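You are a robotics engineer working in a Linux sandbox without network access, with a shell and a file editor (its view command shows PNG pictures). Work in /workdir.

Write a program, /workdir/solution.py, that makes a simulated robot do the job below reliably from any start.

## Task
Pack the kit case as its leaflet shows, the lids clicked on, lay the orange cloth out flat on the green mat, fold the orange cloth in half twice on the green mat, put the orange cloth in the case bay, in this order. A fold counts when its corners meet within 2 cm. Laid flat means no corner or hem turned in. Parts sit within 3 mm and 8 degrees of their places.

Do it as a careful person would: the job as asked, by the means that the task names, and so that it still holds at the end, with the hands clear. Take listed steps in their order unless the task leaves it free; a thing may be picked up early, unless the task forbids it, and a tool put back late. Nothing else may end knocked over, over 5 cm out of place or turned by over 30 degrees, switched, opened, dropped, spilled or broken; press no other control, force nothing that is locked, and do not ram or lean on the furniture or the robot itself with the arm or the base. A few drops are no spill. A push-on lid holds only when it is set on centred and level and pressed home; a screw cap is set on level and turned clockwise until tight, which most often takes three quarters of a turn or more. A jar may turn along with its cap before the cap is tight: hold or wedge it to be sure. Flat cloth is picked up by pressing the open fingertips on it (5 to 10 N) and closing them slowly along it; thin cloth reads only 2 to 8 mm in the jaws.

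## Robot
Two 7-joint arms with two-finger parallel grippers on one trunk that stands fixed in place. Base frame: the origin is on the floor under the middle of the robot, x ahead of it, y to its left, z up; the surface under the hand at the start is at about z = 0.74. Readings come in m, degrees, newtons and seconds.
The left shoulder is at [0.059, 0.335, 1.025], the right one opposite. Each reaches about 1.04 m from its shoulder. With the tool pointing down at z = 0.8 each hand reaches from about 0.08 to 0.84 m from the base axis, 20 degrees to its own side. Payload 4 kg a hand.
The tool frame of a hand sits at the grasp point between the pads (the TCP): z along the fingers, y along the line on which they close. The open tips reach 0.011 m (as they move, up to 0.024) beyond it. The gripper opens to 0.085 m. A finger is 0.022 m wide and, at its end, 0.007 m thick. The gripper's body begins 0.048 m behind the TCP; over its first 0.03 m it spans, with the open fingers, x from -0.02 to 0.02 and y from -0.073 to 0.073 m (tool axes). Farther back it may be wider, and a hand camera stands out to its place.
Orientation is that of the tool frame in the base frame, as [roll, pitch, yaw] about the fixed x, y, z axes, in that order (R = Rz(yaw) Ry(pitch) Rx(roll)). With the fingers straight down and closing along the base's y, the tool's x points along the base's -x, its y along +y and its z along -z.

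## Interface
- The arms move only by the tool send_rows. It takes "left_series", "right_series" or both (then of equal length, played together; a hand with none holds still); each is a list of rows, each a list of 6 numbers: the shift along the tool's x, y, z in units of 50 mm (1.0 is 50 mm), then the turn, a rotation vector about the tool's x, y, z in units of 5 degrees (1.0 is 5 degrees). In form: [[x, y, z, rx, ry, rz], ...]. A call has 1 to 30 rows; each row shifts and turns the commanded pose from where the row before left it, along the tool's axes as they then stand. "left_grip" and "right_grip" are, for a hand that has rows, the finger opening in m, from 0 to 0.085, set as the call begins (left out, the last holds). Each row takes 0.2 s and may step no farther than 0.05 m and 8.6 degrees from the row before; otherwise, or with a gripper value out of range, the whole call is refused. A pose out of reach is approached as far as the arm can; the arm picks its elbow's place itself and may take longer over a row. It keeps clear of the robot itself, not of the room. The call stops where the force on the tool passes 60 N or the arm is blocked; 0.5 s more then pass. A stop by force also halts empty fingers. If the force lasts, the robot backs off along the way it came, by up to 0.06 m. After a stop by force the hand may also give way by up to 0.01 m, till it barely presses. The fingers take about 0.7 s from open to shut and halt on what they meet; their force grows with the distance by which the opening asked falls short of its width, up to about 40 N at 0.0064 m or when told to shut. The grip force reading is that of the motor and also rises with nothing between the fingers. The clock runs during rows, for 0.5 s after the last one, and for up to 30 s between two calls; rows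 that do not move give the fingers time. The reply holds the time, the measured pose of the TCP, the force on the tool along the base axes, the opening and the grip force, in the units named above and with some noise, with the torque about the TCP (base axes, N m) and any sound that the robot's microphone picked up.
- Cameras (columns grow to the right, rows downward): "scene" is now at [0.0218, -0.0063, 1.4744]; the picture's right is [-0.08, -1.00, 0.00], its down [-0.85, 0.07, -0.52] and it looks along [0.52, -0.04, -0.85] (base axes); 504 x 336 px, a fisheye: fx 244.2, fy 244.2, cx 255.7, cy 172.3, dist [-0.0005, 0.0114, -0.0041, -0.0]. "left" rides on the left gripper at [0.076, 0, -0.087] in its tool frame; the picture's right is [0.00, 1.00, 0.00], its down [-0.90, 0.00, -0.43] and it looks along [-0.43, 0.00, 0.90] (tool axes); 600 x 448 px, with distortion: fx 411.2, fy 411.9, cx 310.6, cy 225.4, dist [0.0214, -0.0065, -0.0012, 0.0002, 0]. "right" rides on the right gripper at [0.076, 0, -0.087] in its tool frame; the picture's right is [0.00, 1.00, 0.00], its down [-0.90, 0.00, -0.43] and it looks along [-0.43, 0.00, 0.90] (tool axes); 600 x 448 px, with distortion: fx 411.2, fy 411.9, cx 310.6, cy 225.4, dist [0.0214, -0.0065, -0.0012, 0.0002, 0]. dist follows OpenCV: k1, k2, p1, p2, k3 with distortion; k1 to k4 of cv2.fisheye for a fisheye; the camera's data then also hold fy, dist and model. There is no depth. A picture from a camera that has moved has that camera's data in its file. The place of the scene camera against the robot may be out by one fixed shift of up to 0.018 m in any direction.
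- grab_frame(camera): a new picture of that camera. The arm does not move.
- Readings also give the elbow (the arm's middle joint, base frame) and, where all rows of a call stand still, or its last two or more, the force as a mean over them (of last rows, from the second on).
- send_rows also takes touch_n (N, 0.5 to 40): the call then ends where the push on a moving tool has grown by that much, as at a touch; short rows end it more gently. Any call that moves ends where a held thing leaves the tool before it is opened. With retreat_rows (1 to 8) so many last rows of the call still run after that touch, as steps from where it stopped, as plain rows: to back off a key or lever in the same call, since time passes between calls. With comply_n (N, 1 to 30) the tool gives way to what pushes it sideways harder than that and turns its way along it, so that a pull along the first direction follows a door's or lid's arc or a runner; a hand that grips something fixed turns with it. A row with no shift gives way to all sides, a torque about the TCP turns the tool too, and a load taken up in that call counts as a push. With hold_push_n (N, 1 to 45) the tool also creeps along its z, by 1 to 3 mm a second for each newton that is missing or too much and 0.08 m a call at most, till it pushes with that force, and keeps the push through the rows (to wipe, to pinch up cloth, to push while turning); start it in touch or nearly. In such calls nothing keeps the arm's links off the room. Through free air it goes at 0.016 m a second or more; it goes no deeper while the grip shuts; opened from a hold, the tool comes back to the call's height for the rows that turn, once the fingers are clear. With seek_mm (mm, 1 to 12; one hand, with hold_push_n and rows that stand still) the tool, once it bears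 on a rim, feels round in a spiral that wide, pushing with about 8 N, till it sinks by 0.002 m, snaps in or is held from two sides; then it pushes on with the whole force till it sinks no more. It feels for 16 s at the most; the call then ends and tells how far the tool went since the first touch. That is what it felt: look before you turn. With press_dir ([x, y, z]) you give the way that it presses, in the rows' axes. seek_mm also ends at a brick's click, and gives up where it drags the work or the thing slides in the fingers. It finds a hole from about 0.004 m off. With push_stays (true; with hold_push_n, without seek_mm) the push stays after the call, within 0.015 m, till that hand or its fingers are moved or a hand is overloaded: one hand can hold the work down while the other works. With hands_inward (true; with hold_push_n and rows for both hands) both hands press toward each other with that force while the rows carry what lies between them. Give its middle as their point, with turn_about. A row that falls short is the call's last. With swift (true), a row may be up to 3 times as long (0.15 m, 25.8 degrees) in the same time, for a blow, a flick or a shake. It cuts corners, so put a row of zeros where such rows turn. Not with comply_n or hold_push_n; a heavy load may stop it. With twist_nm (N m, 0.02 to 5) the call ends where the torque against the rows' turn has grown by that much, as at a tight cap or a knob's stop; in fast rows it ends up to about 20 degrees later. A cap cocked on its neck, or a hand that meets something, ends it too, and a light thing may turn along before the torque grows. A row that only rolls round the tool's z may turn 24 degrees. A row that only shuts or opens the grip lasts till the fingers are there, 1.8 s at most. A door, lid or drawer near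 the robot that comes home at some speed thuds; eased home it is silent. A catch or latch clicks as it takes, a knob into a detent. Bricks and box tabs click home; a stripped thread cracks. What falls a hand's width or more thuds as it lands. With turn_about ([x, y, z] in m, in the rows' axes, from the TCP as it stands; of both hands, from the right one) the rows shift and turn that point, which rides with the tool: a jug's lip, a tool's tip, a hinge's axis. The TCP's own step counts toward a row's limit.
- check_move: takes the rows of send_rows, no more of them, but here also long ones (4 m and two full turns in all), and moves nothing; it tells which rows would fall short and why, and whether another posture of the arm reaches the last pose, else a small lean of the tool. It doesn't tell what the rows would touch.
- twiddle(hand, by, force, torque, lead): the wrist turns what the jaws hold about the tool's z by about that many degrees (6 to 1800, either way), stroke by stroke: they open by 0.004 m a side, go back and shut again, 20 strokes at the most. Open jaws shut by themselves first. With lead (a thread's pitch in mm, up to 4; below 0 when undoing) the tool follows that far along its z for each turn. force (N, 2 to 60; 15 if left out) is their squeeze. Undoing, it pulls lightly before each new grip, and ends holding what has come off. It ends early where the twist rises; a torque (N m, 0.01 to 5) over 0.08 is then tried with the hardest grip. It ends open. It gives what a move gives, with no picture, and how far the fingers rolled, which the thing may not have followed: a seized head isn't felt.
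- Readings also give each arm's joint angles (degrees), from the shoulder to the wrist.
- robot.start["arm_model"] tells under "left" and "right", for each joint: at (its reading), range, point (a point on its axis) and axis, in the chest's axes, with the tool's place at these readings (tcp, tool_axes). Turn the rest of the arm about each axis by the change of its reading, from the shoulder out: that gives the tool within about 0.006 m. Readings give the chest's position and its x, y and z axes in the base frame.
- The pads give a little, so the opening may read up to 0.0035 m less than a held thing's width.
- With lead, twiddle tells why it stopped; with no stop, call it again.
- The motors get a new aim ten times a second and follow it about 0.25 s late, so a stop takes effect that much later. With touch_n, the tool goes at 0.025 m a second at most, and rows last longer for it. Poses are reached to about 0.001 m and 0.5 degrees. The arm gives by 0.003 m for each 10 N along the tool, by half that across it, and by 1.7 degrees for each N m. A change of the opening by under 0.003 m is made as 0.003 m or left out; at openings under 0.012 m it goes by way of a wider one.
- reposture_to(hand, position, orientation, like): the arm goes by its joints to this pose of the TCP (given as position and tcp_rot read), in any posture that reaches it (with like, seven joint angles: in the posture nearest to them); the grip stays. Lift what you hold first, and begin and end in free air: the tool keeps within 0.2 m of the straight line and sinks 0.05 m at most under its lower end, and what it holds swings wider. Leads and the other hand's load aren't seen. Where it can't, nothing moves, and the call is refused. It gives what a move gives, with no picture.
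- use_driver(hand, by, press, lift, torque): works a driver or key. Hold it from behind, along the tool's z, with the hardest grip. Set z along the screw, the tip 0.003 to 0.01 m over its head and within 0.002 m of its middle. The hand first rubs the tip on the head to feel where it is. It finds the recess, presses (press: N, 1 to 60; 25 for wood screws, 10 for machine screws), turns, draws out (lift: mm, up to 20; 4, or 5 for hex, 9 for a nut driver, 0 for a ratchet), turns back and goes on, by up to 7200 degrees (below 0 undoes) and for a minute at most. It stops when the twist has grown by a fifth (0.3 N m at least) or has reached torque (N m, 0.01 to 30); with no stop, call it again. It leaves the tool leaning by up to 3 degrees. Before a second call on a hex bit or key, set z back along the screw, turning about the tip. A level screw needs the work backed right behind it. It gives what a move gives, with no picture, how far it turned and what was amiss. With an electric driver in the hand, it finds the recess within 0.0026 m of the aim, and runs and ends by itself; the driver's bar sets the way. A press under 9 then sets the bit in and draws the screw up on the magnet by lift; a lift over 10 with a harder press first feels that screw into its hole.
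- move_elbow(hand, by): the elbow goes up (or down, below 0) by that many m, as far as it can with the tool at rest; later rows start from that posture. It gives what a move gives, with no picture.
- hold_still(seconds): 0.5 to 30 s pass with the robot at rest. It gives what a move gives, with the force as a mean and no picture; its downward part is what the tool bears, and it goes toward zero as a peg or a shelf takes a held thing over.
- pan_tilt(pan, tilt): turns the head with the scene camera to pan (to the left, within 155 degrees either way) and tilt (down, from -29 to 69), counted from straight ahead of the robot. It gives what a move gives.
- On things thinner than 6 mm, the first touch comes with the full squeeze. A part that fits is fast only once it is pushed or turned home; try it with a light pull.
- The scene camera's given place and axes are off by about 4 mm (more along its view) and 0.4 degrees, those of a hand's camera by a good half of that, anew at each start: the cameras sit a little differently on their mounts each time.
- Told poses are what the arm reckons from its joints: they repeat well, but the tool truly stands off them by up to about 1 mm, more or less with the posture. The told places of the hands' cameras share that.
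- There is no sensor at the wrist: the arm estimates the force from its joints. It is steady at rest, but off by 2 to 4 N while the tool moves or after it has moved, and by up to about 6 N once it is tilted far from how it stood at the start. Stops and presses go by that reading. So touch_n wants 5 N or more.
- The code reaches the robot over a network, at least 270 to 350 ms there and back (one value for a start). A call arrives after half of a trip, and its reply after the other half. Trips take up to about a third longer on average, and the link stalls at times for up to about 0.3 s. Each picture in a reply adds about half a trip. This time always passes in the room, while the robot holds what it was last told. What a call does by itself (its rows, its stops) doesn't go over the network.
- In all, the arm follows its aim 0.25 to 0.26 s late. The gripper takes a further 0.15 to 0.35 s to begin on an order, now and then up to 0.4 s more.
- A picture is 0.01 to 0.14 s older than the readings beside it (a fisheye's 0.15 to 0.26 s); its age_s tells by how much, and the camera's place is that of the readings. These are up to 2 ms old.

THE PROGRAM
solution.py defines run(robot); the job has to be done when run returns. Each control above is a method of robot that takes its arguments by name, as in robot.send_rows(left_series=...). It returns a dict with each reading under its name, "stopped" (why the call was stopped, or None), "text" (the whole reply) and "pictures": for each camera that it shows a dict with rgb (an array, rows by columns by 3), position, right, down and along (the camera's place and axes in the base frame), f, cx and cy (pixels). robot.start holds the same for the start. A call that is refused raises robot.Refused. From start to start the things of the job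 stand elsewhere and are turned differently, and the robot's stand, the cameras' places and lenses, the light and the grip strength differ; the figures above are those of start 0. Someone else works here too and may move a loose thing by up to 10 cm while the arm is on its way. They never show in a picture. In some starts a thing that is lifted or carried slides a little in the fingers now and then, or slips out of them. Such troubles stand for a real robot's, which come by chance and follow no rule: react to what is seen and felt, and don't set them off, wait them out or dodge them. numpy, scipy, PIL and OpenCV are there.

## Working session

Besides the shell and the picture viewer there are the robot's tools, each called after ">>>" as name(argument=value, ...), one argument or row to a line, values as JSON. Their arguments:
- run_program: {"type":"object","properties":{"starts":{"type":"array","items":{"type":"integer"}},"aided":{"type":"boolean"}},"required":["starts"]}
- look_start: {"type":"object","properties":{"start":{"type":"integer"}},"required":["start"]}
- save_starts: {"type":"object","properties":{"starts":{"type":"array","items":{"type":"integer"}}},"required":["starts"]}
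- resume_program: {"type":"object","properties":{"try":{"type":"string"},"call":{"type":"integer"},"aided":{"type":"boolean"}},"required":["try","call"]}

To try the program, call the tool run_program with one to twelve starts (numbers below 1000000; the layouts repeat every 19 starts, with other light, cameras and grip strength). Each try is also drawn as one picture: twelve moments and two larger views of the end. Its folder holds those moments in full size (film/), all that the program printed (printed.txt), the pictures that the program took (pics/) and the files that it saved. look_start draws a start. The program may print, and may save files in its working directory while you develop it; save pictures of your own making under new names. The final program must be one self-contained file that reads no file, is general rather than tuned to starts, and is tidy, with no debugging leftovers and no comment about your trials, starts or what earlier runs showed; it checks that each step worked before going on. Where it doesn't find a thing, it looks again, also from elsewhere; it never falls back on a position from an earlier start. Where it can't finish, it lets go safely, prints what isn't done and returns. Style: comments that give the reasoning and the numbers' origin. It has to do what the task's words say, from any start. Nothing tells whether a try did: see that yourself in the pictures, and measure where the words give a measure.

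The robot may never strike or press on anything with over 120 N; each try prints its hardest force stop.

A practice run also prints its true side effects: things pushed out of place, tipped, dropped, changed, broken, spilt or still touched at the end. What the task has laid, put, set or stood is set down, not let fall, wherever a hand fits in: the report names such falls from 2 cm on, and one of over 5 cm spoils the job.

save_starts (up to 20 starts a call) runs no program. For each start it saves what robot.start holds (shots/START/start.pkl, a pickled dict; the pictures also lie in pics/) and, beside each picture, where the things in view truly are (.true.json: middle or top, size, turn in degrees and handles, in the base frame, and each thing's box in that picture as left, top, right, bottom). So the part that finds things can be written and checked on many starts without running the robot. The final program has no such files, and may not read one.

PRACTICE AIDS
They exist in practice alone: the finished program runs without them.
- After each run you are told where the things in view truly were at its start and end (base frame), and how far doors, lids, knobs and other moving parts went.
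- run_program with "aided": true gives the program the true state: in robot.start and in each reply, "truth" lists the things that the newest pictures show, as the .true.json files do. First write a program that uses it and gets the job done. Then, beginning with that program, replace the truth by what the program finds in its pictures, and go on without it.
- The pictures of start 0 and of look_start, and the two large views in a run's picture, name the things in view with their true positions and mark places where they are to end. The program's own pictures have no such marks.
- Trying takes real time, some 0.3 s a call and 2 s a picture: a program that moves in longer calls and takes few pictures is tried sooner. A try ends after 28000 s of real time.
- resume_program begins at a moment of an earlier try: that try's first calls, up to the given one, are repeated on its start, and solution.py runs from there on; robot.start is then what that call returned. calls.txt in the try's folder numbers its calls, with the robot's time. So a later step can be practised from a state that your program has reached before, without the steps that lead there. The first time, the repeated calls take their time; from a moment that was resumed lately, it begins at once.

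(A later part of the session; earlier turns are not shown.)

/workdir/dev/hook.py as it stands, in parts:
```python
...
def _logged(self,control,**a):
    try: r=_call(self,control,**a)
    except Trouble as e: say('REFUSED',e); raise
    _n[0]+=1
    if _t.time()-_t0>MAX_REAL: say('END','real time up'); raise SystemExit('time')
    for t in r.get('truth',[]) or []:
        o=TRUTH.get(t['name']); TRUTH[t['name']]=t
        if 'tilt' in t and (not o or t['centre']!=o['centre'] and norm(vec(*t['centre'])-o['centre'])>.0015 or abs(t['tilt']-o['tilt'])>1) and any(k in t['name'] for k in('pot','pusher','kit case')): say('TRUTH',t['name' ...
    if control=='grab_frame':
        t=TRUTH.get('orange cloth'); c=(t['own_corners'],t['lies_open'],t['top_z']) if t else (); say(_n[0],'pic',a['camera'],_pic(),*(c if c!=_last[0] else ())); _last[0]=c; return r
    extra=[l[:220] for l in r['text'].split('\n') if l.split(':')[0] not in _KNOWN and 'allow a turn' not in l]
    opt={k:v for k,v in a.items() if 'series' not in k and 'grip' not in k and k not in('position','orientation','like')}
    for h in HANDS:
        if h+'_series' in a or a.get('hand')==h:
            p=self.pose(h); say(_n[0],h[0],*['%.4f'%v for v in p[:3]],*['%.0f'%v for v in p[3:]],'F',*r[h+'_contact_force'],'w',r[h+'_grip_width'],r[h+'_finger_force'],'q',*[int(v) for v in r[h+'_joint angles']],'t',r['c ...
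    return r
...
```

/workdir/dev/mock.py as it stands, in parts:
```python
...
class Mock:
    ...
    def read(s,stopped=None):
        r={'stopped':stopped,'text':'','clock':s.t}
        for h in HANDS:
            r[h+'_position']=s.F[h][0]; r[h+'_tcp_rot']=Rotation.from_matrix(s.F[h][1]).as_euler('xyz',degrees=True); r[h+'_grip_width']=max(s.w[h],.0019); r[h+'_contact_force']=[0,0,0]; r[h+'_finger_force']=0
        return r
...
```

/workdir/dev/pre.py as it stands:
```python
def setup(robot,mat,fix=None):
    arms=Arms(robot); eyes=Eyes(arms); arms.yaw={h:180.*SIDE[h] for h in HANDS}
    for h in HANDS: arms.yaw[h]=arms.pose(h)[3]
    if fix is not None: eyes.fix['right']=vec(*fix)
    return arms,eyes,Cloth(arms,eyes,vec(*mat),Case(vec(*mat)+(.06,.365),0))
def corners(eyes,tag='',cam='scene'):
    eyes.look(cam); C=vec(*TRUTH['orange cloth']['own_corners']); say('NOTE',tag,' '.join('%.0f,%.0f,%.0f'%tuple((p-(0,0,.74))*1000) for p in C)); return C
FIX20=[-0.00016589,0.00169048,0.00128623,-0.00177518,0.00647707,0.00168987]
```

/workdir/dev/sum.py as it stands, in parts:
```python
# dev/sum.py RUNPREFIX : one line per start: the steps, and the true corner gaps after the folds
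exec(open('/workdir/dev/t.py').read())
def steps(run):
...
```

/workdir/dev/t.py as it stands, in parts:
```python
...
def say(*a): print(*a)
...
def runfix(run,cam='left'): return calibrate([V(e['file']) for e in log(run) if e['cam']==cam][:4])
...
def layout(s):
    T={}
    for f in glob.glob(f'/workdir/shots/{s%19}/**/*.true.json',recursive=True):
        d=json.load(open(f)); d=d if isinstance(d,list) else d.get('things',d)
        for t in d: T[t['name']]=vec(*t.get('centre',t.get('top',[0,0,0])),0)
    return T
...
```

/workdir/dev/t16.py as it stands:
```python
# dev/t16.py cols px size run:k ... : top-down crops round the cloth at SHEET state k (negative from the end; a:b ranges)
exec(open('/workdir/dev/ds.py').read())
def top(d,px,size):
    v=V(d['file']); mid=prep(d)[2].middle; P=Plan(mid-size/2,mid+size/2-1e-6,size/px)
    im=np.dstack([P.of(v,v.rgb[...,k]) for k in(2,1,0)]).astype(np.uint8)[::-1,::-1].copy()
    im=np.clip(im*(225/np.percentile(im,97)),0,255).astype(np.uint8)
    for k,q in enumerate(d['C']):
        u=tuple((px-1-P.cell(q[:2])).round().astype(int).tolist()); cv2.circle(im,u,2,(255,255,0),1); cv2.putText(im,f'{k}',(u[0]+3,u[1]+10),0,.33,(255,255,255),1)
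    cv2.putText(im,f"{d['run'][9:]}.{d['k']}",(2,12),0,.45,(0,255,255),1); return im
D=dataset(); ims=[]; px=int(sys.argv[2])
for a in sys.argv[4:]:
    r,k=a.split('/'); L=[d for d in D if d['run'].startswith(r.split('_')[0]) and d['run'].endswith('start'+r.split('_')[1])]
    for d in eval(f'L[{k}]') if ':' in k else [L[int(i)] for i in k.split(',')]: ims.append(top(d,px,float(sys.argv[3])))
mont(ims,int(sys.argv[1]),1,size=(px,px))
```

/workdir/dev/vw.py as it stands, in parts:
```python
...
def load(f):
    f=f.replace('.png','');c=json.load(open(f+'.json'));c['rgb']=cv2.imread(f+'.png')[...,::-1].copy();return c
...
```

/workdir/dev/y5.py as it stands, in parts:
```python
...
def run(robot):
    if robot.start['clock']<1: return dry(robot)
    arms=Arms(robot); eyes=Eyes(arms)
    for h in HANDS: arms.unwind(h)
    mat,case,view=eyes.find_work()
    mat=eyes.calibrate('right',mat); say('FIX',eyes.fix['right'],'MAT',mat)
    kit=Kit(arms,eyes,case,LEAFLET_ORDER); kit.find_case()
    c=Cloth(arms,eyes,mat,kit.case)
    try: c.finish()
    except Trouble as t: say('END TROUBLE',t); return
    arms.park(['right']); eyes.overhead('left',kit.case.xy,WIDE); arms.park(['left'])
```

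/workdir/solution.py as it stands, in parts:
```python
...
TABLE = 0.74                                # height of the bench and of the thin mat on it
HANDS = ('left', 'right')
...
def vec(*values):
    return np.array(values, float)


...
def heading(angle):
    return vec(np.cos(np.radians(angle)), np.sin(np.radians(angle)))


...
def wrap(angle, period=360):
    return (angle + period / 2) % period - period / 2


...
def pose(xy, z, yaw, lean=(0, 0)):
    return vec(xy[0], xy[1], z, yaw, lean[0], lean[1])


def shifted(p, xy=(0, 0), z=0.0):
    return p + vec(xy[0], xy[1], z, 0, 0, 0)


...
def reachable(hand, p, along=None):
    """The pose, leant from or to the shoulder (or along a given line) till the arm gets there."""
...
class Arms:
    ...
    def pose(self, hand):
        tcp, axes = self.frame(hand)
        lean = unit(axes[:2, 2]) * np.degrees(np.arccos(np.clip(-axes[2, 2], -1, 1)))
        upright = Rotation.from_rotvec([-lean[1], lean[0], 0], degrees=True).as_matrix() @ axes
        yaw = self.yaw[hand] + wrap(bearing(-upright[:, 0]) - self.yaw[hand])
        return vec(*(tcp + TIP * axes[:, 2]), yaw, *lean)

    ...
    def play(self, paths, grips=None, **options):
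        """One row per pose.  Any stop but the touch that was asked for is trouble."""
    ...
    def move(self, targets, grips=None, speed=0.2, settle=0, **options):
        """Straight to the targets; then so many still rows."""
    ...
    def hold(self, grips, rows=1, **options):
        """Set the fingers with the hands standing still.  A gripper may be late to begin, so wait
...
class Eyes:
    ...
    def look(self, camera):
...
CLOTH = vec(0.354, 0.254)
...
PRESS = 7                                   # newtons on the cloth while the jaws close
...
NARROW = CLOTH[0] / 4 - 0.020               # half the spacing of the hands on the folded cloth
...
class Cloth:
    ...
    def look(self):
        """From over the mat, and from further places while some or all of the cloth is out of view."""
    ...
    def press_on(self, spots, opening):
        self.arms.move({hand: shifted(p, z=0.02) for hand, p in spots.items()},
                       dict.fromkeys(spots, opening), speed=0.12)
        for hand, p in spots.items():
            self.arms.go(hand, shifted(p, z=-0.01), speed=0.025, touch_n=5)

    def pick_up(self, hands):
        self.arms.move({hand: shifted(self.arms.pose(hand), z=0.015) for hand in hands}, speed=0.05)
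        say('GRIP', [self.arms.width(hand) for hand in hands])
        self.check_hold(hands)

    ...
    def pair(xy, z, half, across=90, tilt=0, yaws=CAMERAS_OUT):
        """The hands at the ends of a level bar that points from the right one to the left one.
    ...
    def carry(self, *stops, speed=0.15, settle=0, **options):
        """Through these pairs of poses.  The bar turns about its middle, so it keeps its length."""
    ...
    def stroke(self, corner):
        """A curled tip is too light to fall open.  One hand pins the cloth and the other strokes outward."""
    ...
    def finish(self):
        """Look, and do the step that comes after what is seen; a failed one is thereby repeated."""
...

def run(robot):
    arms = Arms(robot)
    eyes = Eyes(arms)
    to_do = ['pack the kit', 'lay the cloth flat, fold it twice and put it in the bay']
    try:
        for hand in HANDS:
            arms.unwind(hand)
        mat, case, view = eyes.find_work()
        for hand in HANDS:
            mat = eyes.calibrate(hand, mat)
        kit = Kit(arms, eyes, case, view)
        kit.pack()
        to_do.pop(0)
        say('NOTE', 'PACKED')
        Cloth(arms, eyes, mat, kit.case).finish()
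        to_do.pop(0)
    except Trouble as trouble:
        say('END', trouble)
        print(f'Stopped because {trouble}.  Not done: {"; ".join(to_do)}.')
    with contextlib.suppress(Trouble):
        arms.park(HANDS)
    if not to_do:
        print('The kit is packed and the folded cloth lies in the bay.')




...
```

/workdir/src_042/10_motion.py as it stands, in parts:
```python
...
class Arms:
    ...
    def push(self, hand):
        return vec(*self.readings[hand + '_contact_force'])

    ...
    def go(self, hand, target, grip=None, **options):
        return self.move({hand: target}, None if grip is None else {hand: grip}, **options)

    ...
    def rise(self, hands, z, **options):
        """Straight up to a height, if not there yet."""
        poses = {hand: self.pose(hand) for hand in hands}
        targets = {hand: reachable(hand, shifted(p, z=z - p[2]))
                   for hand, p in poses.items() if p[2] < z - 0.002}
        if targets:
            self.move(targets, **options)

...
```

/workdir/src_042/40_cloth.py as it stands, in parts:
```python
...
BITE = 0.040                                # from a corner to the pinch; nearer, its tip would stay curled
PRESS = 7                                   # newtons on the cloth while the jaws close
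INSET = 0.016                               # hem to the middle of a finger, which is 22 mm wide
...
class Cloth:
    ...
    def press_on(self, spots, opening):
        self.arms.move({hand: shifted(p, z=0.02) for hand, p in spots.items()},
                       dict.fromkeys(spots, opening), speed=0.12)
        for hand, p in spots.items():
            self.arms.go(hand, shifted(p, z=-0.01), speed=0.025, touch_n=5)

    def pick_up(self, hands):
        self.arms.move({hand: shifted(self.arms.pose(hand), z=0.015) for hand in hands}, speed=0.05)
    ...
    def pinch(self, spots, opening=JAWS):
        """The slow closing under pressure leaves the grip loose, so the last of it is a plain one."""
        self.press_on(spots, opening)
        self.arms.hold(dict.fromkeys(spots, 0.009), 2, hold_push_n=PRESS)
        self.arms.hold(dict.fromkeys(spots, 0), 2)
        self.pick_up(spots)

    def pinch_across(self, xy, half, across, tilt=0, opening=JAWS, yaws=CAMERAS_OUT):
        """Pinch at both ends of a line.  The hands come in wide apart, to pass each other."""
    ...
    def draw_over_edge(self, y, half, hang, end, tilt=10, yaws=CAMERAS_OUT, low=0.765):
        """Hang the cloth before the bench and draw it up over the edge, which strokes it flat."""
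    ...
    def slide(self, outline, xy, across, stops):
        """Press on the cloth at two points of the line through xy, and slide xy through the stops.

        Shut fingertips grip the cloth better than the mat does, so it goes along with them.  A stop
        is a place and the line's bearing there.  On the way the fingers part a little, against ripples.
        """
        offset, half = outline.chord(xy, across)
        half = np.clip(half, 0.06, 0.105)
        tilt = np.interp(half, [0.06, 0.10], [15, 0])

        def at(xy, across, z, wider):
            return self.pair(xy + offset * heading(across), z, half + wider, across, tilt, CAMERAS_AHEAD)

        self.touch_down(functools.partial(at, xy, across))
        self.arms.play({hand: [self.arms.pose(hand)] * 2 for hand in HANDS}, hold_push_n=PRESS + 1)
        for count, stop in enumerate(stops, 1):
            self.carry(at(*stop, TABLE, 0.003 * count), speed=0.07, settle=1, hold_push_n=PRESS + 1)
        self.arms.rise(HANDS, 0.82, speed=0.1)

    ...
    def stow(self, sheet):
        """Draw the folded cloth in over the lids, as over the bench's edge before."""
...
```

View /workdir/v/a.png

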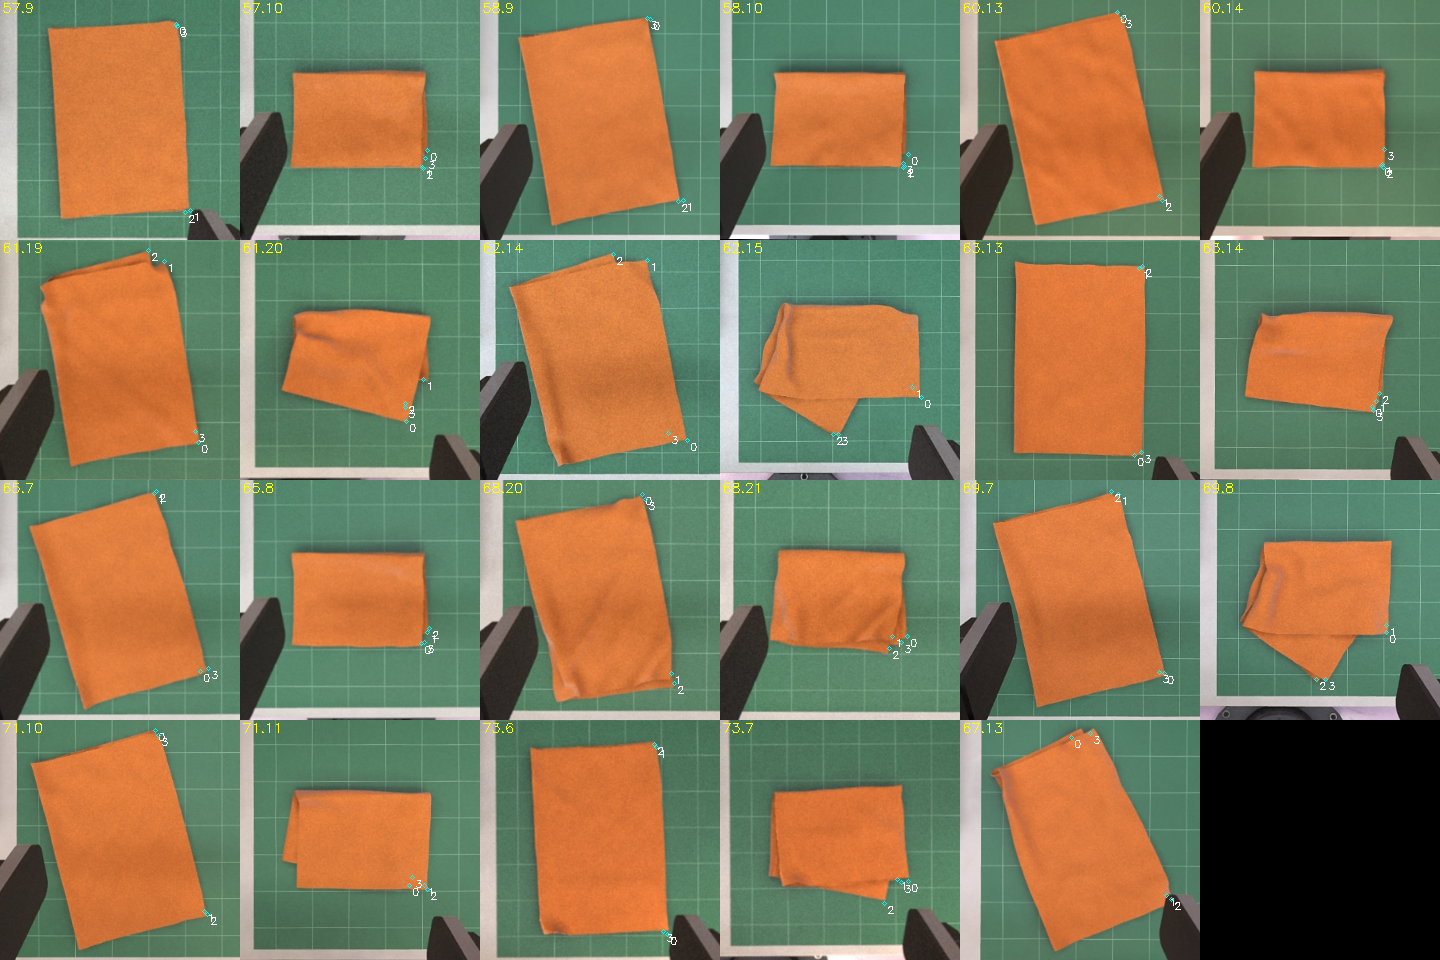

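```bash
cd /workdir && for s in 57 58 60 61 62 63 65 68 69 71 73; do echo "== $s"; python dev/cl.py 042_start$s | grep -v FLAWS | grep "GRIP\|SHEET\|BAY" | tail -7 | awk '/GRIP/{printf "%s ", $0; next} {n=split($0,a,"|"); print a[2]}' | tail -3 | sed 's/  */ /g'; done
```

```text
== 57
 GRIP [0.0022, 0.0022] 601,-228,2 346,-247,2 343,-240,1 599,-230,1 0.51 0.754
 GRIP [0.0033, 0.003] 411,-249,2 388,-241,4 386,-243,3 400,-245,1 0.27 0.764
 GRIP [0.0044, 0.0056] 570,49,9 565,52,13 564,50,12 570,49,10 0.26 0.761
== 58
 GRIP [0.0023, 0.0023] 705,-166,2 456,-211,2 455,-204,1 706,-162,1 0.51 0.754
 GRIP [0.0036, 0.0052] 505,-200,1 488,-193,4 489,-194,3 493,-193,1 0.26 0.759
 GRIP [0.0057, 0.006] 660,108,7 659,108,12 653,108,10 656,107,9 0.26 0.765
== 60
 GRIP [0.0027, 0.0027] 614,-104,1 362,-162,1 356,-166,2 607,-110,3 0.52 0.753
 GRIP [0.0035, 0.0035] 391,-146,1 392,-148,2 388,-149,3 413,-151,1 0.26 0.759
 GRIP [0.0043, 0.0047] 557,151,7 568,142,7 565,141,9 575,151,7 0.27 0.762
== 61
 750,-274,1 744,-26,1 408,-28,7 401,-281,1 0.96 0.751
 GRIP [0.003, 0.0022] 407,-208,1 655,-160,1 670,-138,1 422,-203,1 0.52 0.766
 GRIP [0.0022, 0.0048] 417,-168,1 475,-191,17 442,-166,2 437,-166,3 0.27 0.773
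== 62
 861,-216,1 856,29,1 514,30,1 511,-225,1 0.96 0.75
 GRIP [0.0025, 0.0025] 504,-174,1 751,-119,1 760,-72,1 514,-148,1 0.55 0.763
 GRIP [0.0032, 0.0022] 546,-160,1 560,-148,1 495,-39,2 495,-47,8 0.33 0.77
== 63
 GRIP [0.0025, 0.0025] 339,-280,1 596,-287,1 599,-291,2 342,-289,1 0.52 0.755
 GRIP [0.002, 0.0032] 390,-278,2 397,-284,2 407,-288,1 384,-279,2 0.25 0.771
 GRIP [0.0035, 0.004] 567,7,8 565,17,8 567,10,7 565,6,9 0.25 0.774
== 65
 GRIP [0.0023, 0.0023] 512,-160,7 757,-96,1 760,-99,2 516,-170,2 0.5 0.756
 GRIP [0.0031, 0.0031] 541,-139,6 557,-147,2 562,-150,1 543,-142,6 0.26 0.767
 GRIP [0.0035, 0.0047] 721,161,11 740,151,9 740,151,7 716,162,12 0.26 0.766
== 68
 GRIP [0.0028, 0.0028] 750,-99,7 505,-139,15 491,-144,6 744,-104,1 0.49 0.762
 GRIP [0.0028, 0.0036] 557,-146,1 557,-126,16 540,-122,13 549,-139,5 0.26 0.759
 GRIP [0.0025, 0.0112] 709,159,9 722,175,20 706,338,59 686,313,72 0.31 0.812
== 69
 739,-240,1 731,11,1 380,2,10 383,-253,2 1.0 0.75
 GRIP [0.0027, 0.0027] 413,-170,2 659,-107,2 663,-97,1 414,-164,1 0.51 0.755
 GRIP [0.0032, 0.0024] 441,-144,2 450,-145,1 376,-48,8 376,-61,3 0.32 0.767
== 71
 425,9,1 430,-246,3 781,-242,3 777,13,10 0.98 0.75
 GRIP [0.0028, 0.0028] 715,-97,1 466,-164,1 463,-169,4 709,-101,12 0.52 0.755
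 GRIP [0.0031, 0.0031] 493,-121,1 492,-142,1 487,-146,3 503,-126,1 0.27 0.768
== 73
 682,-342,2 682,-88,1 328,-86,5 329,-341,2 0.98 0.75
 GRIP [0.0026, 0.0026] 343,-248,3 599,-232,2 603,-230,1 347,-242,1 0.51 0.761
 GRIP [0.0032, 0.0026] 399,-257,5 401,-242,1 368,-224,2 397,-248,1 0.28 0.763
```

```bash
cd /workdir && awk '$1>=289 && $1<=308' runs/042_start69/log.txt | cut -c1-125 | grep -v "pic\|touch_n"
```

```text
289 l 0.4932 0.0449 0.9001 284 5 -19 F 1.2 0.8 -1.2 w 0.0504 0.1 q -125 -35 -127 98 -54 62 -84 t 605.6 1263  
289 r 0.5393 -0.1442 0.8996 -256 -0 -0 F -0.6 -1.2 0.7 w 0.0504 0.0 q 21 33 0 82 0 63 -97 t 605.6 1263  
290 l 0.5011 0.0130 0.8008 284 5 -19 F 0.7 2.8 -1.9 w 0.0504 0.1 q -128 -45 -134 101 -66 52 -76 t 607.1 1265  
290 r 0.5308 -0.1098 0.8010 -256 0 0 F -0.3 1.1 0.9 w 0.0504 0.1 q 24 41 -1 88 1 49 -101 t 607.1 1265  
291 l 0.5000 0.0120 0.7595 284 5 -20 F 0.9 -0.5 -2.3 w 0.0504 0.0 q -129 -49 -137 102 -72 49 -70 t 608.3 1266  
291 r 0.5301 -0.1110 0.7596 -256 -0 0 F 0.1 0.1 2.4 w 0.0504 0.1 q 24 45 -1 90 0 43 -101 t 608.3 1266  
294 l 0.5020 0.0089 0.7452 284 5 -20 F -1.5 1.6 7.4 w 0.0068 3.8 q -129 -51 -138 102 -74 49 -68 t 615.3 1289 {'hold_push_n': 
294 r 0.5306 -0.1099 0.7415 -256 0 -0 F -0.7 -0.4 6.0 w 0.0076 1.6 q 24 47 0 90 0 41 -101 t 615.3 1289 {'hold_push_n': 7} 
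295 l 0.5020 0.0089 0.7452 284 5 -20 F -1.5 1.4 7.3 w 0.0068 4.0 q -129 -51 -138 102 -74 49 -68 t 621.3 1316  
295 r 0.5309 -0.1099 0.7414 -256 0 0 F -0.6 0.4 5.6 w 0.0024 22.8 q 24 47 0 90 0 41 -101 t 621.3 1316  
296 l 0.5020 0.0089 0.7452 284 5 -20 F -1.5 1.5 7.2 w 0.0068 4.3 q -129 -51 -138 102 -74 49 -68 t 622.5 1322  
296 r 0.5309 -0.1099 0.7414 -256 0 0 F -0.7 0.5 5.5 w 0.0024 22.7 q 24 47 0 90 0 41 -101 t 622.5 1322  
297 l 0.5020 0.0089 0.7452 284 5 -20 F -1.5 1.5 7.1 w 0.0068 3.4 q -129 -51 -138 102 -74 49 -68 t 623.8 1328  
297 r 0.5309 -0.1099 0.7414 -256 0 0 F -0.7 0.4 5.5 w 0.0024 23.1 q 24 47 0 90 0 41 -101 t 623.8 1328  
298 l 0.5020 0.0089 0.7452 284 5 -20 F -1.4 1.6 7.1 w 0.0068 3.9 q -129 -51 -138 102 -74 49 -68 t 625.0 1334  
298 r 0.5309 -0.1099 0.7414 -256 0 0 F -0.7 0.5 5.6 w 0.0024 22.8 q 24 47 0 90 0 41 -101 t 625.0 1334  
299 l 0.5008 0.0110 0.7533 284 5 -19 F 1.2 2.2 -2.6 w 0.0032 32.9 q -129 -50 -137 102 -73 50 -69 t 626.8 1343  
299 r 0.5302 -0.1107 0.7535 -256 0 -0 F -0.1 0.4 0.3 w 0.0024 23.0 q 24 46 0 90 0 43 -101 t 626.8 1343  
300 l 0.5005 0.0080 0.8964 284 5 -19 F 1.1 2.1 -2.7 w 0.0032 32.1 q -123 -38 -127 94 -55 62 -89 t 629.4 1354  
300 r 0.5316 -0.1138 0.8970 -256 0 -0 F 0.1 0.9 0.7 w 0.0024 22.8 q 24 34 0 82 0 63 -100 t 629.4 1354  
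301 l 0.3003 0.0083 0.8827 270 0 -10 F 1.0 1.6 -2.2 w 0.0032 32.6 q -92 -27 -121 114 -41 52 -96 t 631.8 1366  
301 r 0.2991 -0.1164 0.8821 -270 0 10 F -0.7 0.6 0.7 w 0.0024 23.1 q 29 9 -3 127 -12 38 -113 t 631.8 1366  
302 l 0.3747 0.0081 0.7777 270 -0 -10 F 1.0 1.8 -1.9 w 0.0032 33.4 q -112 -42 -133 111 -57 46 -76 t 634.9 1380  
302 r 0.3757 -0.1186 0.7782 -270 0 10 F -0.9 1.0 1.1 w 0.0024 22.8 q 20 30 -6 123 -14 22 -103 t 634.9 1380  
303 l 0.5347 0.0074 0.7646 270 -0 -10 F 0.0 0.3 -0.5 w 0.0032 32.5 q -129 -55 -135 83 -54 60 -79 t 637.2 1390  
303 r 0.5355 -0.1186 0.7641 -270 0 10 F -0.9 0.4 0.4 w 0.0024 22.6 q 15 44 -3 94 -11 39 -99 t 637.2 1390  
304 l 0.5496 0.0076 0.7542 270 -0 -10 F 0.4 0.7 -0.1 w 0.0036 32.4 q -130 -57 -135 81 -55 60 -79 t 638.4 1396  
304 r 0.5498 -0.1175 0.7532 -270 -0 10 F -1.6 -0.4 0.6 w 0.0024 23.0 q 15 46 -3 91 -11 39 -99 t 638.4 1396  
305 l 0.5494 0.0079 0.7537 270 -0 -10 F 0.4 0.1 -0.9 w 0.0204 0.1 q -130 -57 -135 81 -55 60 -79 t 640.0 1402  
305 r 0.5496 -0.1176 0.7531 -270 -0 10 F -1.5 -0.5 0.7 w 0.0204 0.2 q 15 46 -3 91 -11 39 -99 t 640.0 1402  
306 l 0.5603 0.0074 0.8276 270 -0 -10 F -0.5 0.1 -1.4 w 0.0204 0.0 q -131 -52 -132 75 -50 69 -84 t 642.4 1407  
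306 r 0.5596 -0.1177 0.8282 -270 -0 10 F -0.2 0.7 0.2 w 0.0204 0.1 q 15 40 -2 86 -10 50 -100 t 642.4 1407  
307 l 0.4005 0.4005 1.0013 180 0 0 F -0.1 1.6 0.4 w 0.0853 0.0 q -152 -11 -128 101 -9 71 26 t 646.5 1410  
307 r 0.5627 -0.1150 1.0604 -180 25 0 F -0.9 -0.2 -0.3 w 0.0853 0.1 q 19 16 -14 86 20 57 -41 t 646.5 1410  
```

```bash
cd /workdir
cat > dev/mk.py <<'E'
# dev/mk.py RUN[,RUN..] ['body'] : solution.py that goes on with the cloth from a moment of one of the RUNs
exec(open('/workdir/dev/t.py').read())
open('/workdir/solution.py','w').write('build failed')
body=sys.argv[2] if len(sys.argv)>2 else 'c.finish()'
body=open(body).read().replace('\n','\n    ') if body.endswith('.py') else body
cache='/workdir/dev/fixes.json'; F=json.load(open(cache)) if os.path.exists(cache) else {}; D={}
for run_ in sys.argv[1].split(','):
    st=run_.split('start')[1]
    if st not in F: F[st]={h:runfix(run_,h).tolist() for h in HANDS}; json.dump(F,open(cache,'w'))
    D[st]=((layout(int(st))['kit case'][:2]-(.06,.365)).round(4).tolist(),F[st])
src=''.join(open(f).read() for f in sorted(glob.glob('/workdir/src/[0-8]*.py')))+open('/workdir/dev/hook.py').read()+open('/workdir/dev/pre.py').read()
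src+=f'''
def run(robot):
    START=_os.getcwd().split('start')[-1]
    mat,fix={D}[START]
    arms,eyes,c=setup(robot,mat)
    for h,f in fix.items(): eyes.fix[h]=vec(*f)
    {body}
'''
compile(src,'s','exec'); open('/workdir/solution.py','w').write(src); print('built',list(D))
E
cat > dev/z1.py <<'E'
def state():
    o=c.look(); s=o.sheet(); say('SHEET', round(o.area / CLOTH.prod(), 3), s.xy.round(4), round(s.yaw, 1), s.size.round(4), round(s.flaw, 4)); return o,s
o,sheet=state()
along=wrap(sheet.yaw,180); across=along+90; way=heading(along); opening=.04; bite=.034
L=sheet.size[0]; xy=sheet.xy+way*(L/2-bite+opening/2)
spots={hand: reachable(hand, p - vec(0, 0, 0, 0, *3 * way), along=heading(across)) for hand, p in c.pair(xy, TABLE, NARROW, across, 6).items()}
arms.move({hand: reachable(hand, p) for hand, p in c.pair(xy, 0.90, NARROW + 0.04, across, 10).items()}, dict.fromkeys(HANDS, opening), speed=0.24)
arms.move({hand: shifted(p, z=0.06) for hand, p in spots.items()})
c.press_on(spots, opening)
arms.play({hand: [arms.pose(hand)] * 3 for hand in HANDS}, hold_push_n=PRESS)
say('NOTE','M',arms.readings['left_moment'],arms.readings['right_moment'])
for width in np.linspace(opening, 0, 6)[1:]:
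    arms.play({hand: [shifted(arms.pose(hand), -way * opening / 10)] for hand in HANDS}, dict.fromkeys(HANDS, width))
eyes.look('left'); say('STOP'); eyes.look('right'); say('STOP')
c.pick_up(HANDS)
free=L/2-bite
def at(x,z,lean):
    return {h:p+vec(0,0,0,0,*lean*way) for h,p in c.pair(sheet.xy+x*way,TABLE+z,NARROW,across,6).items()}
c.carry(at(.5*free,.055,0),at(0,.08,10),speed=.06); corners(eyes,'top'); say('STOP')
c.carry(at(-.5*free,.05,20),at(-free+.02,.025,25),speed=.06); corners(eyes,'down'); eyes.look('left'); say('STOP'); eyes.look('right'); say('STOP')
c.carry(at(-free+.004,.010,25),speed=.04,settle=1); corners(eyes,'there')
arms.hold(dict.fromkeys(HANDS,.02),2); corners(eyes,'open'); eyes.look('right'); say('STOP')
c.carry(at(-free-.035,.03,25),at(-free-.04,.08,15),speed=.05)
state()
E
python dev/mk.py 042_start57,042_start65,042_start73 dev/z1.py
```

```text
built ['57', '65', '73']
```

>>> resume_program(
  try="042_start57",
  call=292,
  aided=true,
)

```text
start 57: the program ran to its end; ended at 671 s after 32 calls; force stops 0; side effects: none; picture: runs/043_start57/film.png
truly, at the start (base frame, m): red parts pot middle [0.435, 0.073, 0.761], turned -96.0 degrees; yellow parts pot middle [0.439, 0.249, 0.761], turned -89.0 degrees; blue parts pot middle [0.419, 0.152, 0.761], turned -117.0 degrees; dark pusher middle [0.341, 0.055, 0.768], turned -179.0 degrees; red pot lid middle [0.346, 0.214, 0.748], turned 1.0 degrees; yellow pot lid middle [0.42, -0.093, 0.748], turned -145.0 degrees; blue pot lid middle [0.358, 0.3, 0.748], turned 106.0 degrees; orange cloth middle [0.657, -0.2, 0.758], its own corners [[0.542, -0.182, 0.741], [0.614, -0.3, 0.741], [0.774, -0.268, 0.741], [0.694, -0.141, 0.741]], 33% lying open; green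 mat top [0.535, -0.215, 0.74], turned -90.0 degrees; case bay top [0.621, 0.15, 0.746], turned -90.0 degrees; kit case middle [0.595, 0.15, 0.755], turned -90.0 degrees; black lock pack middle [0.495, 0.42, 0.748], turned -86.0 degrees; red lock pack middle [0.605, 0.42, 0.748], turned -93.0 degrees
truly, at the end (base frame, m): red parts pot middle [0.506, 0.233, 0.767], turned -164.0 degrees; yellow parts pot middle [0.506, 0.173, 0.767], turned 171.0 degrees; blue parts pot middle [0.506, 0.113, 0.767], turned -176.0 degrees; dark pusher middle [0.506, 0.058, 0.774], turned -179.0 degrees; red pot lid middle [0.506, 0.233, 0.79], turned 1.0 degrees; yellow pot lid middle [0.506, 0.173, 0.79], turned -144.0 degrees; blue pot lid middle [0.506, 0.113, 0.79], turned 106.0 degrees; orange cloth middle [0.382, -0.164, 0.745], its own corners [[0.314, -0.238, 0.758], [0.308, -0.241, 0.742], [0.306, -0.234, 0.741], [0.339, -0.235, 0.765]], 26% lying open; green mat top [0.535, -0.215, 0.74], turned -90.0 degrees; case bay top [0.621, 0.149, 0.746], turned -90.0 degrees; black lock pack middle [0.495, 0.42, 0.748], turned -86.0 degrees; brown mailer right inner wall middle [0.555, 0.521, 0.741], turned to 0.0 degrees (shut 90.0, open 0.0); red lock pack middle [0.605, 0.42, 0.748], turned -93.0 degrees; brown mailer right front ear middle [0.468, 0.6, 0.741], turned to -0.0 degrees (shut 90.0, open 0.0); brown mailer right outer wall middle [0.555, 0.59, 0.741], turned to -0.0 degrees (shut 90.0, open 0.0); kit case middle [0.595, 0.149, 0.755], turned -90.0 degrees
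truly, parts that move: brown mailer right inner wall turns from 90 (shut) to 0 (open) degrees: 0 at the start, 0 to 0 on the way, 0 at the end; brown mailer right front ear turns from 90 (shut) to 0 (open) degrees: -0 at the start, -0 to -0 on the way, -0 at the end; brown mailer right wall top turns from 90 (shut) to 0 (open) degrees: 0 at the start, 0 to 0 on the way, 0 at the end; brown mailer right outer wall turns from 90 (shut) to 0 (open) degrees: -0 at the start, -0 to -0 on the way, -0 at the end; brown mailer right back ear turns from 90 (shut) to 0 (open) degrees: 0 at the start, 0 to 0 on the way, 0 at the end; brown mailer front wall turns from 90 (shut) to 0 (open) degrees: 0 at the start, 0 to 0 on the way, 0 at the end
```

```bash
cd /workdir && python dev/cl.py 043_start57 4 s
```

```text
3 623/1170 SHEET 0.506 [ 0.4676 -0.151 ] 3.7 [0.2583 0.1762] 0.0041 | 601,-228,2 346,-247,2 343,-240,1 599,-230,1 0.51 0.754
    NOTE M [-0.03, -0.06, 0.22] [0.14, 0.1, 0.07]
    GRIP [0.0052, 0.0033]
    NOTE top 474,-238,82 342,-248,2 339,-242,1 472,-235,85
    NOTE down 398,-243,27 332,-246,1 328,-240,1 396,-240,29
    NOTE there 383,-244,13 317,-240,1 315,-234,1 381,-240,15
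    NOTE open 391,-239,10 312,-241,2 309,-235,1 393,-231,10
31 670/1373 SHEET 0.257 [ 0.3823 -0.1614] 81.3 [0.1789 0.1289] 0.0036 | 314,-238,18 308,-241,2 306,-234,1 339,-235,25 0.26 0.77
```

View /workdir/v/a.png

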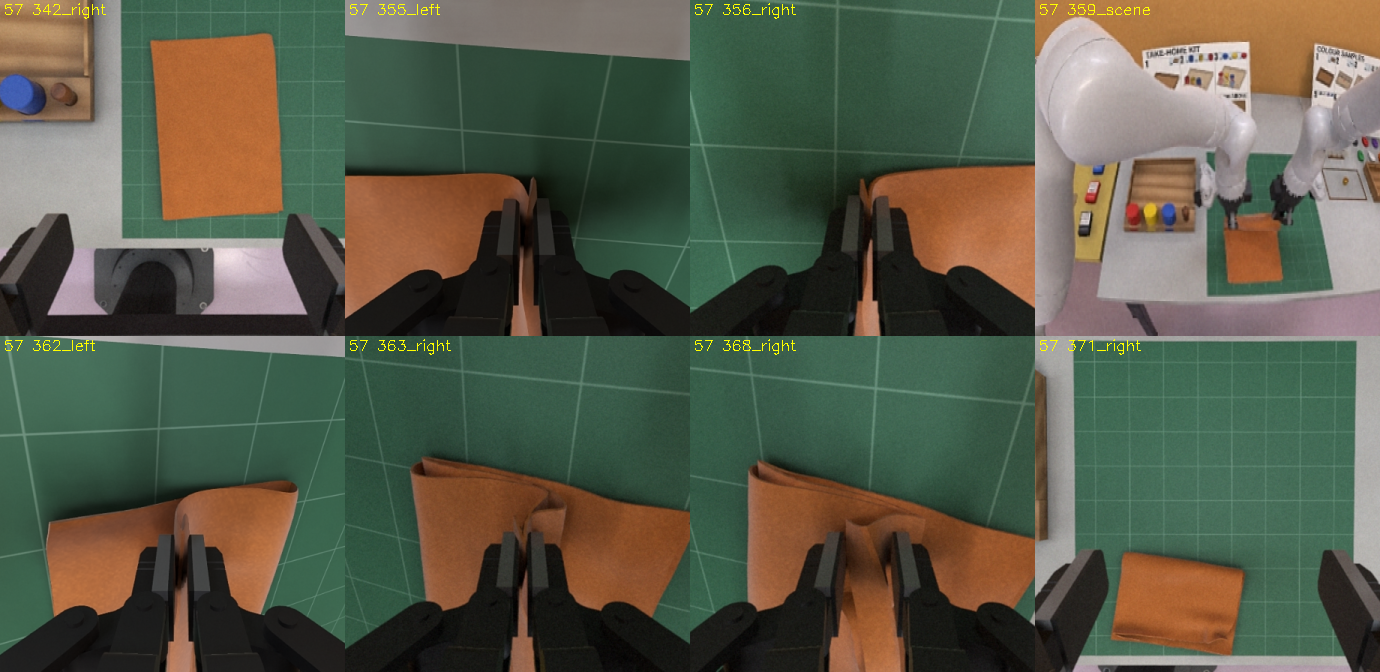

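```bash
cd /workdir
cat > dev/z2.py <<'E'
def state():
    o=c.look(); s=o.sheet(); say('SHEET', round(o.area / CLOTH.prod(), 3), s.xy.round(4), round(s.yaw, 1), s.size.round(4), round(s.flaw, 4)); return o,s
def C(): eyes.look('scene'); return vec(*TRUTH['orange cloth']['own_corners'])
o,sheet=state()
along=wrap(sheet.yaw,180); across=along+90; way=heading(along)
arms.move({hand: reachable(hand, p) for hand, p in c.pair(sheet.xy, 0.90, NARROW + 0.04, across, 10).items()}, speed=0.24)
for F,opening,half,tilt,roll,dx in [(7,.05,.07,6,0,0),(7,.05,.07,6,.7,.02),(14,.05,.07,6,.7,-.02),(7,.08,.07,6,.7,0),(14,.08,.07,6,-.7,.02),(20,.05,.07,6,-.7,-.02),(7,.05,.07,6,-.7,0),(14,.065,.07,6,1.2,0)]:
    spots={hand: p+vec(0,0,0,0,*roll*way) for hand, p in c.pair(sheet.xy+dx*way, TABLE, half, across, tilt).items()}
    arms.move({hand: shifted(p, z=0.05) for hand, p in spots.items()},dict.fromkeys(HANDS,opening))
    C0=C()
    c.press_on(spots, opening)
    arms.play({hand: [arms.pose(hand)] * 4 for hand in HANDS}, hold_push_n=F)
    M=[round(float(vec(*arms.readings[h+'_moment'])[:2]@heading(across)),2) for h in HANDS]; Fz=[arms.push(h)[2] for h in HANDS]
    arms.hold(dict.fromkeys(spots, 0.009), 2, hold_push_n=F)
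    Fz+=[arms.push(h)[2] for h in HANDS]
    arms.hold(dict.fromkeys(spots, 0), 2)
    d=(C()-C0)[:,:2]@way*1000
    say('NOTE',(F,opening,roll),'w',[arms.width(h) for h in HANDS],'far top,bottom',d[[0,3]].round(),'near',d[[1,2]].round(),'M',M,'F',np.round(Fz).tolist())
    arms.hold(dict.fromkeys(spots, opening), 3, hold_push_n=F)
    arms.rise(HANDS,.79,speed=.1)
state()
E
python dev/mk.py 042_start57 dev/z2.py
```

```text
built ['57']
```

>>> resume_program(
  try="042_start57",
  call=292,
  aided=true,
)

```text
start 57: the program crashed; ended at 752 s after 67 calls; force stops 0; side effects: none; picture: runs/044_start57/film.png
truly, at the start (base frame, m): red parts pot middle [0.435, 0.073, 0.761], turned -96.0 degrees; yellow parts pot middle [0.439, 0.249, 0.761], turned -89.0 degrees; blue parts pot middle [0.419, 0.152, 0.761], turned -117.0 degrees; dark pusher middle [0.341, 0.055, 0.768], turned -179.0 degrees; red pot lid middle [0.346, 0.214, 0.748], turned 1.0 degrees; yellow pot lid middle [0.42, -0.093, 0.748], turned -145.0 degrees; blue pot lid middle [0.358, 0.3, 0.748], turned 106.0 degrees; orange cloth middle [0.657, -0.2, 0.758], its own corners [[0.542, -0.182, 0.741], [0.614, -0.3, 0.741], [0.774, -0.268, 0.741], [0.694, -0.141, 0.741]], 33% lying open; green mat top [0.535, -0.215, 0.74], turned -90.0 degrees; case bay top [0.621, 0.15, 0.746], turned -90.0 degrees; kit case middle [0.595, 0.15, 0.755], turned -90.0 degrees; black lock pack middle [0.495, 0.42, 0.748], turned -86.0 degrees; red lock pack middle [0.605, 0.42, 0.748], turned -93.0 degrees
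truly, at the end (base frame, m): red parts pot middle [0.506, 0.233, 0.767], turned -164.0 degrees; yellow parts pot middle [0.506, 0.173, 0.767], turned 171.0 degrees; blue parts pot middle [0.506, 0.113, 0.767], turned -176.0 degrees; dark pusher middle [0.506, 0.058, 0.774], turned -179.0 degrees; red pot lid middle [0.506, 0.233, 0.79], turned 1.0 degrees; yellow pot lid middle [0.506, 0.173, 0.79], turned -144.0 degrees; blue pot lid middle [0.506, 0.113, 0.79], turned 106.0 degrees; orange cloth middle [0.467, -0.151, 0.745], its own corners [[0.573, -0.23, 0.741], [0.351, -0.231, 0.743], [0.345, -0.23, 0.741], [0.588, -0.222, 0.741]], 44% lying open; green mat top [0.535, -0.215, 0.74], turned -90.0 degrees; case bay top [0.621, 0.149, 0.746], turned -90.0 degrees; kit case middle [0.595, 0.149, 0.755], turned -90.0 degrees; clear case lid middle [0.65, -0.572, 0.751], turned -90.0 degrees; kit leaflet middle [0.912, 0.022, 0.873], turned -83.0 degrees; short divider middle [0.767, -0.572, 0.757], turned -90.0 degrees
truly, parts that move: brown mailer right inner wall turns from 90 (shut) to 0 (open) degrees: 0 at the start, 0 to 0 on the way, 0 at the end; brown mailer right front ear turns from 90 (shut) to 0 (open) degrees: -0 at the start, -0 to -0 on the way, -0 at the end; brown mailer right outer wall turns from 90 (shut) to 0 (open) degrees: -0 at the start, -0 to -0 on the way, -0 at the end
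Traceback (most recent call last):
  File "solution.py", line 1631, in run
    arms.rise(HANDS,.79,speed=.1)
    ~~~~~~~~~^^^^^^^^^^^^^^^^^^^^
  File "solution.py", line 214, in rise
    self.move(targets, **options)
    ~~~~~~~~~^^^^^^^^^^^^^^^^^^^^
  File "solution.py", line 192, in move
    return self.play(paths, grips, **options)
           ~~~~~~~~~^^^^^^^^^^^^^^^^^^^^^^^^^
  File "solution.py", line 180, in play
    raise Trouble(reply['stopped'])
<run_path>.Trouble: stopped in row 3 (left hand): the held thing left the tool; the commanded pose is now the measured one
```

```bash
cd /workdir && python dev/cl.py 044_start57 4 s; grep -v pic runs/044_start57/log.txt | sed -n '5,26p' | cut -c1-150
```

```text
1 620/2 SHEET 0.516 [ 0.467 -0.1499] 3.5 [0.2594 0.1787] 0.0039 | 601,-228,2 346,-247,2 343,-240,1 599,-230,1 0.51 0.754
    NOTE (7, 0.05, 0) w [0.0041, 0.0044] far top,bottom [-19. -17.] near [24. 21.] M [-0.16, -0.02] F [7.0, 6.0, 7.0, 7.0]
    NOTE (7, 0.05, 0.7) w [0.0096, 0.0085] far top,bottom [-20. -19.] near [19. 20.] M [0.03, 0.22] F [7.0, 7.0, 6.0, 8.0]
    NOTE (14, 0.05, 0.7) w [0.0081, 0.0096] far top,bottom [-17. -14.] near [26. 23.] M [0.31, 0.41] F [14.0, 14.0, 13.0, 14.0]
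    NOTE (7, 0.08, 0.7) w [0.0033, 0.007] far top,bottom [-38. -28.] near [33. 33.] M [0.17, 0.17] F [7.0, 6.0, 7.0, 7.0]
    NOTE (14, 0.08, -0.7) w [0.0033, 0.0059] far top,bottom [-35. -32.] near [33. 33.] M [-0.05, 0.14] F [12.0, 14.0, 14.0, 15.0]
TRUTH red pot lid [0.506, 0.233, 0.79] tilt 0 yaw 1.0
TRUTH yellow pot lid [0.506, 0.173, 0.79] tilt 0 yaw -144.0
TRUTH blue pot lid [0.506, 0.113, 0.79] tilt 0 yaw 106.0
TRUTH kit case [0.595, 0.149, 0.755] tilt 0 yaw -90.0
1 l 0.4002 0.3999 1.0003 180 -0 -0 F -0.4 -0.5 -0.6 w 0.0851 0.1 q -16 7 -4 102 0 69 11 t 620.4 2  
1 r 0.5127 -0.2154 1.0603 -180 25 -0 F -0.9 0.2 0.2 w 0.0851 0.1 q 8 4 -12 100 12 52 -26 t 620.4 2  
SHEET 0.516 [ 0.467  -0.1499] 3.5 [0.2594 0.1787] 0.0039
3 l 0.4614 -0.0405 0.8988 274 1 -10 F 0.4 0.4 1.2 w 0.0851 0.0 q 36 33 -2 85 -7 54 -128 t 626.0 8  
3 r 0.4739 -0.2578 0.8999 -267 -0 10 F 1.2 1.1 0.9 w 0.0851 0.2 q 3 22 1 103 -12 54 -80 t 626.0 8  
4 l 0.4635 -0.0799 0.7902 273 0 -6 F 0.8 -0.6 0.4 w 0.0503 0.1 q 42 46 -1 81 -4 47 -133 t 627.6 9  
4 r 0.4707 -0.2194 0.7897 -267 -1 6 F -0.1 -1.2 -1.0 w 0.05 0.0 q 11 33 2 109 -12 36 -86 t 627.6 9  
6 l 0.4621 -0.0799 0.7601 274 1 -6 F 0.4 1.0 -0.7 w 0.0503 0.0 q 42 48 -1 84 -4 42 -133 t 629.3 12  
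6 r 0.4709 -0.2195 0.7599 -266 -0 6 F 0.0 1.3 0.3 w 0.05 0.1 q 11 37 1 111 -13 31 -85 t 629.3 12  
7 l 0.4629 -0.0805 0.7393 274 0 -6 F -1.1 1.9 1.6 w 0.0503 0.4 q 42 50 0 83 -4 41 -133 t 631.5 16 {'touch_n': 5} ["stopped in row 7 (left hand): the f
8 r 0.4715 -0.2194 0.7405 -266 -0 6 F -1.2 -0.4 1.6 w 0.0503 0.1 q 10 39 1 111 -13 28 -84 t 633.7 23 {'touch_n': 5} ["stopped in row 7 (right hand): t
9 l 0.4635 -0.0811 0.7390 274 1 -6 F -2.8 3.2 6.7 w 0.0503 1.4 q 42 50 0 83 -4 41 -133 t 635.4 30 {'hold_push_n': 7} 
9 r 0.4715 -0.2193 0.7402 -266 -0 6 F -1.0 -0.9 5.9 w 0.0503 0.9 q 11 39 1 111 -13 28 -84 t 635.4 30 {'hold_push_n': 7} 
10 l 0.4646 -0.0820 0.7425 274 1 -6 F -0.6 0.4 7.3 w 0.0078 0.0 q 42 50 0 83 -4 41 -133 t 641.4 53 {'hold_push_n': 7} 
10 r 0.4718 -0.2192 0.7437 -266 0 6 F -0.8 -1.2 7.1 w 0.0092 3.3 q 11 39 1 111 -13 28 -84 t 641.4 53 {'hold_push_n': 7} 
11 l 0.4638 -0.0821 0.7427 274 0 -6 F -0.2 -0.4 5.6 w 0.0041 37.0 q 42 50 0 83 -5 41 -133 t 643.0 60  
11 r 0.4716 -0.2194 0.7444 -266 -0 6 F -1.4 -2.0 7.6 w 0.0044 26.9 q 10 39 1 111 -13 29 -84 t 643.0 60  
NOTE (7, 0.05, 0) w [0.0041, 0.0044] far top,bottom [-19. -17.] near [24. 21.] M [-0.16, -0.02] F [7.0, 6.0, 7.0, 7.0]
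```

```bash
cd /workdir
python - <<'E'
s=open('src/40_cloth.py').read()
s=s.replace('''        for hand, p in spots.items():
            self.arms.go(hand, shifted(p, z=-0.01), speed=0.025, touch_n=5)
''','''        for hand, p in spots.items():
            self.arms.go(hand, shifted(p, z=-0.01), speed=0.025, touch_n=5)
        self.arms.play({hand: [self.arms.pose(hand)] * 3 for hand in spots}, hold_push_n=PRESS)
''')
s=s.replace('''        self.arms.play({hand: [self.arms.pose(hand)] * 2 for hand in HANDS}, hold_push_n=PRESS + 1)
''','').replace("PRESS + 1","PRESS").replace("PRESS = 7 ","PRESS = 9 ")
s=s.replace('''        arms.play({hand: [arms.pose(hand)] * 3 for hand in HANDS}, hold_push_n=PRESS)
        for width''','''        for width''')
open('src/40_cloth.py','w').write(s)
E
cat > dev/z3.py <<'E'
def state():
    o=c.look(); s=o.sheet(); say('SHEET', round(o.area / CLOTH.prod(), 3), s.xy.round(4), round(s.yaw, 1), s.size.round(4), round(s.flaw, 4)); return o,s
def snap(t): corners(eyes,t); eyes.look('right'); say('STOP')
o,sheet=state()
hang, half, tilt = CLOTH[1] / 2, 0.07, 6
across = 45 + wrap(sheet.yaw + 45, 180)
c.pinch_across(sheet.xy, half, across, tilt, 0.055); corners(eyes,'pinched')
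c.carry(c.pair(sheet.xy, TABLE + hang + 0.03, half, across, tilt)); snap('hanging')
y = c.mat[1] + 0.06
c.draw_over_edge(y, half, hang, 0.21, tilt); snap('drawn')
at=lambda x,z: c.pair(vec(c.edge + .21+x, y), z, half, tilt=tilt)
c.carry(at(0,.753), speed=0.1, settle=1); snap('low')
arms.hold(dict.fromkeys(HANDS,.035),2); snap('open')
c.carry(at(.01,.758),at(.04,.758),speed=.04,settle=1); snap('swept')
arms.rise(HANDS,.82)
o,sheet=state()
c.stow(sheet)
E
python dev/mk.py 042_start57 dev/z3.py
```

```text
built ['57']
```

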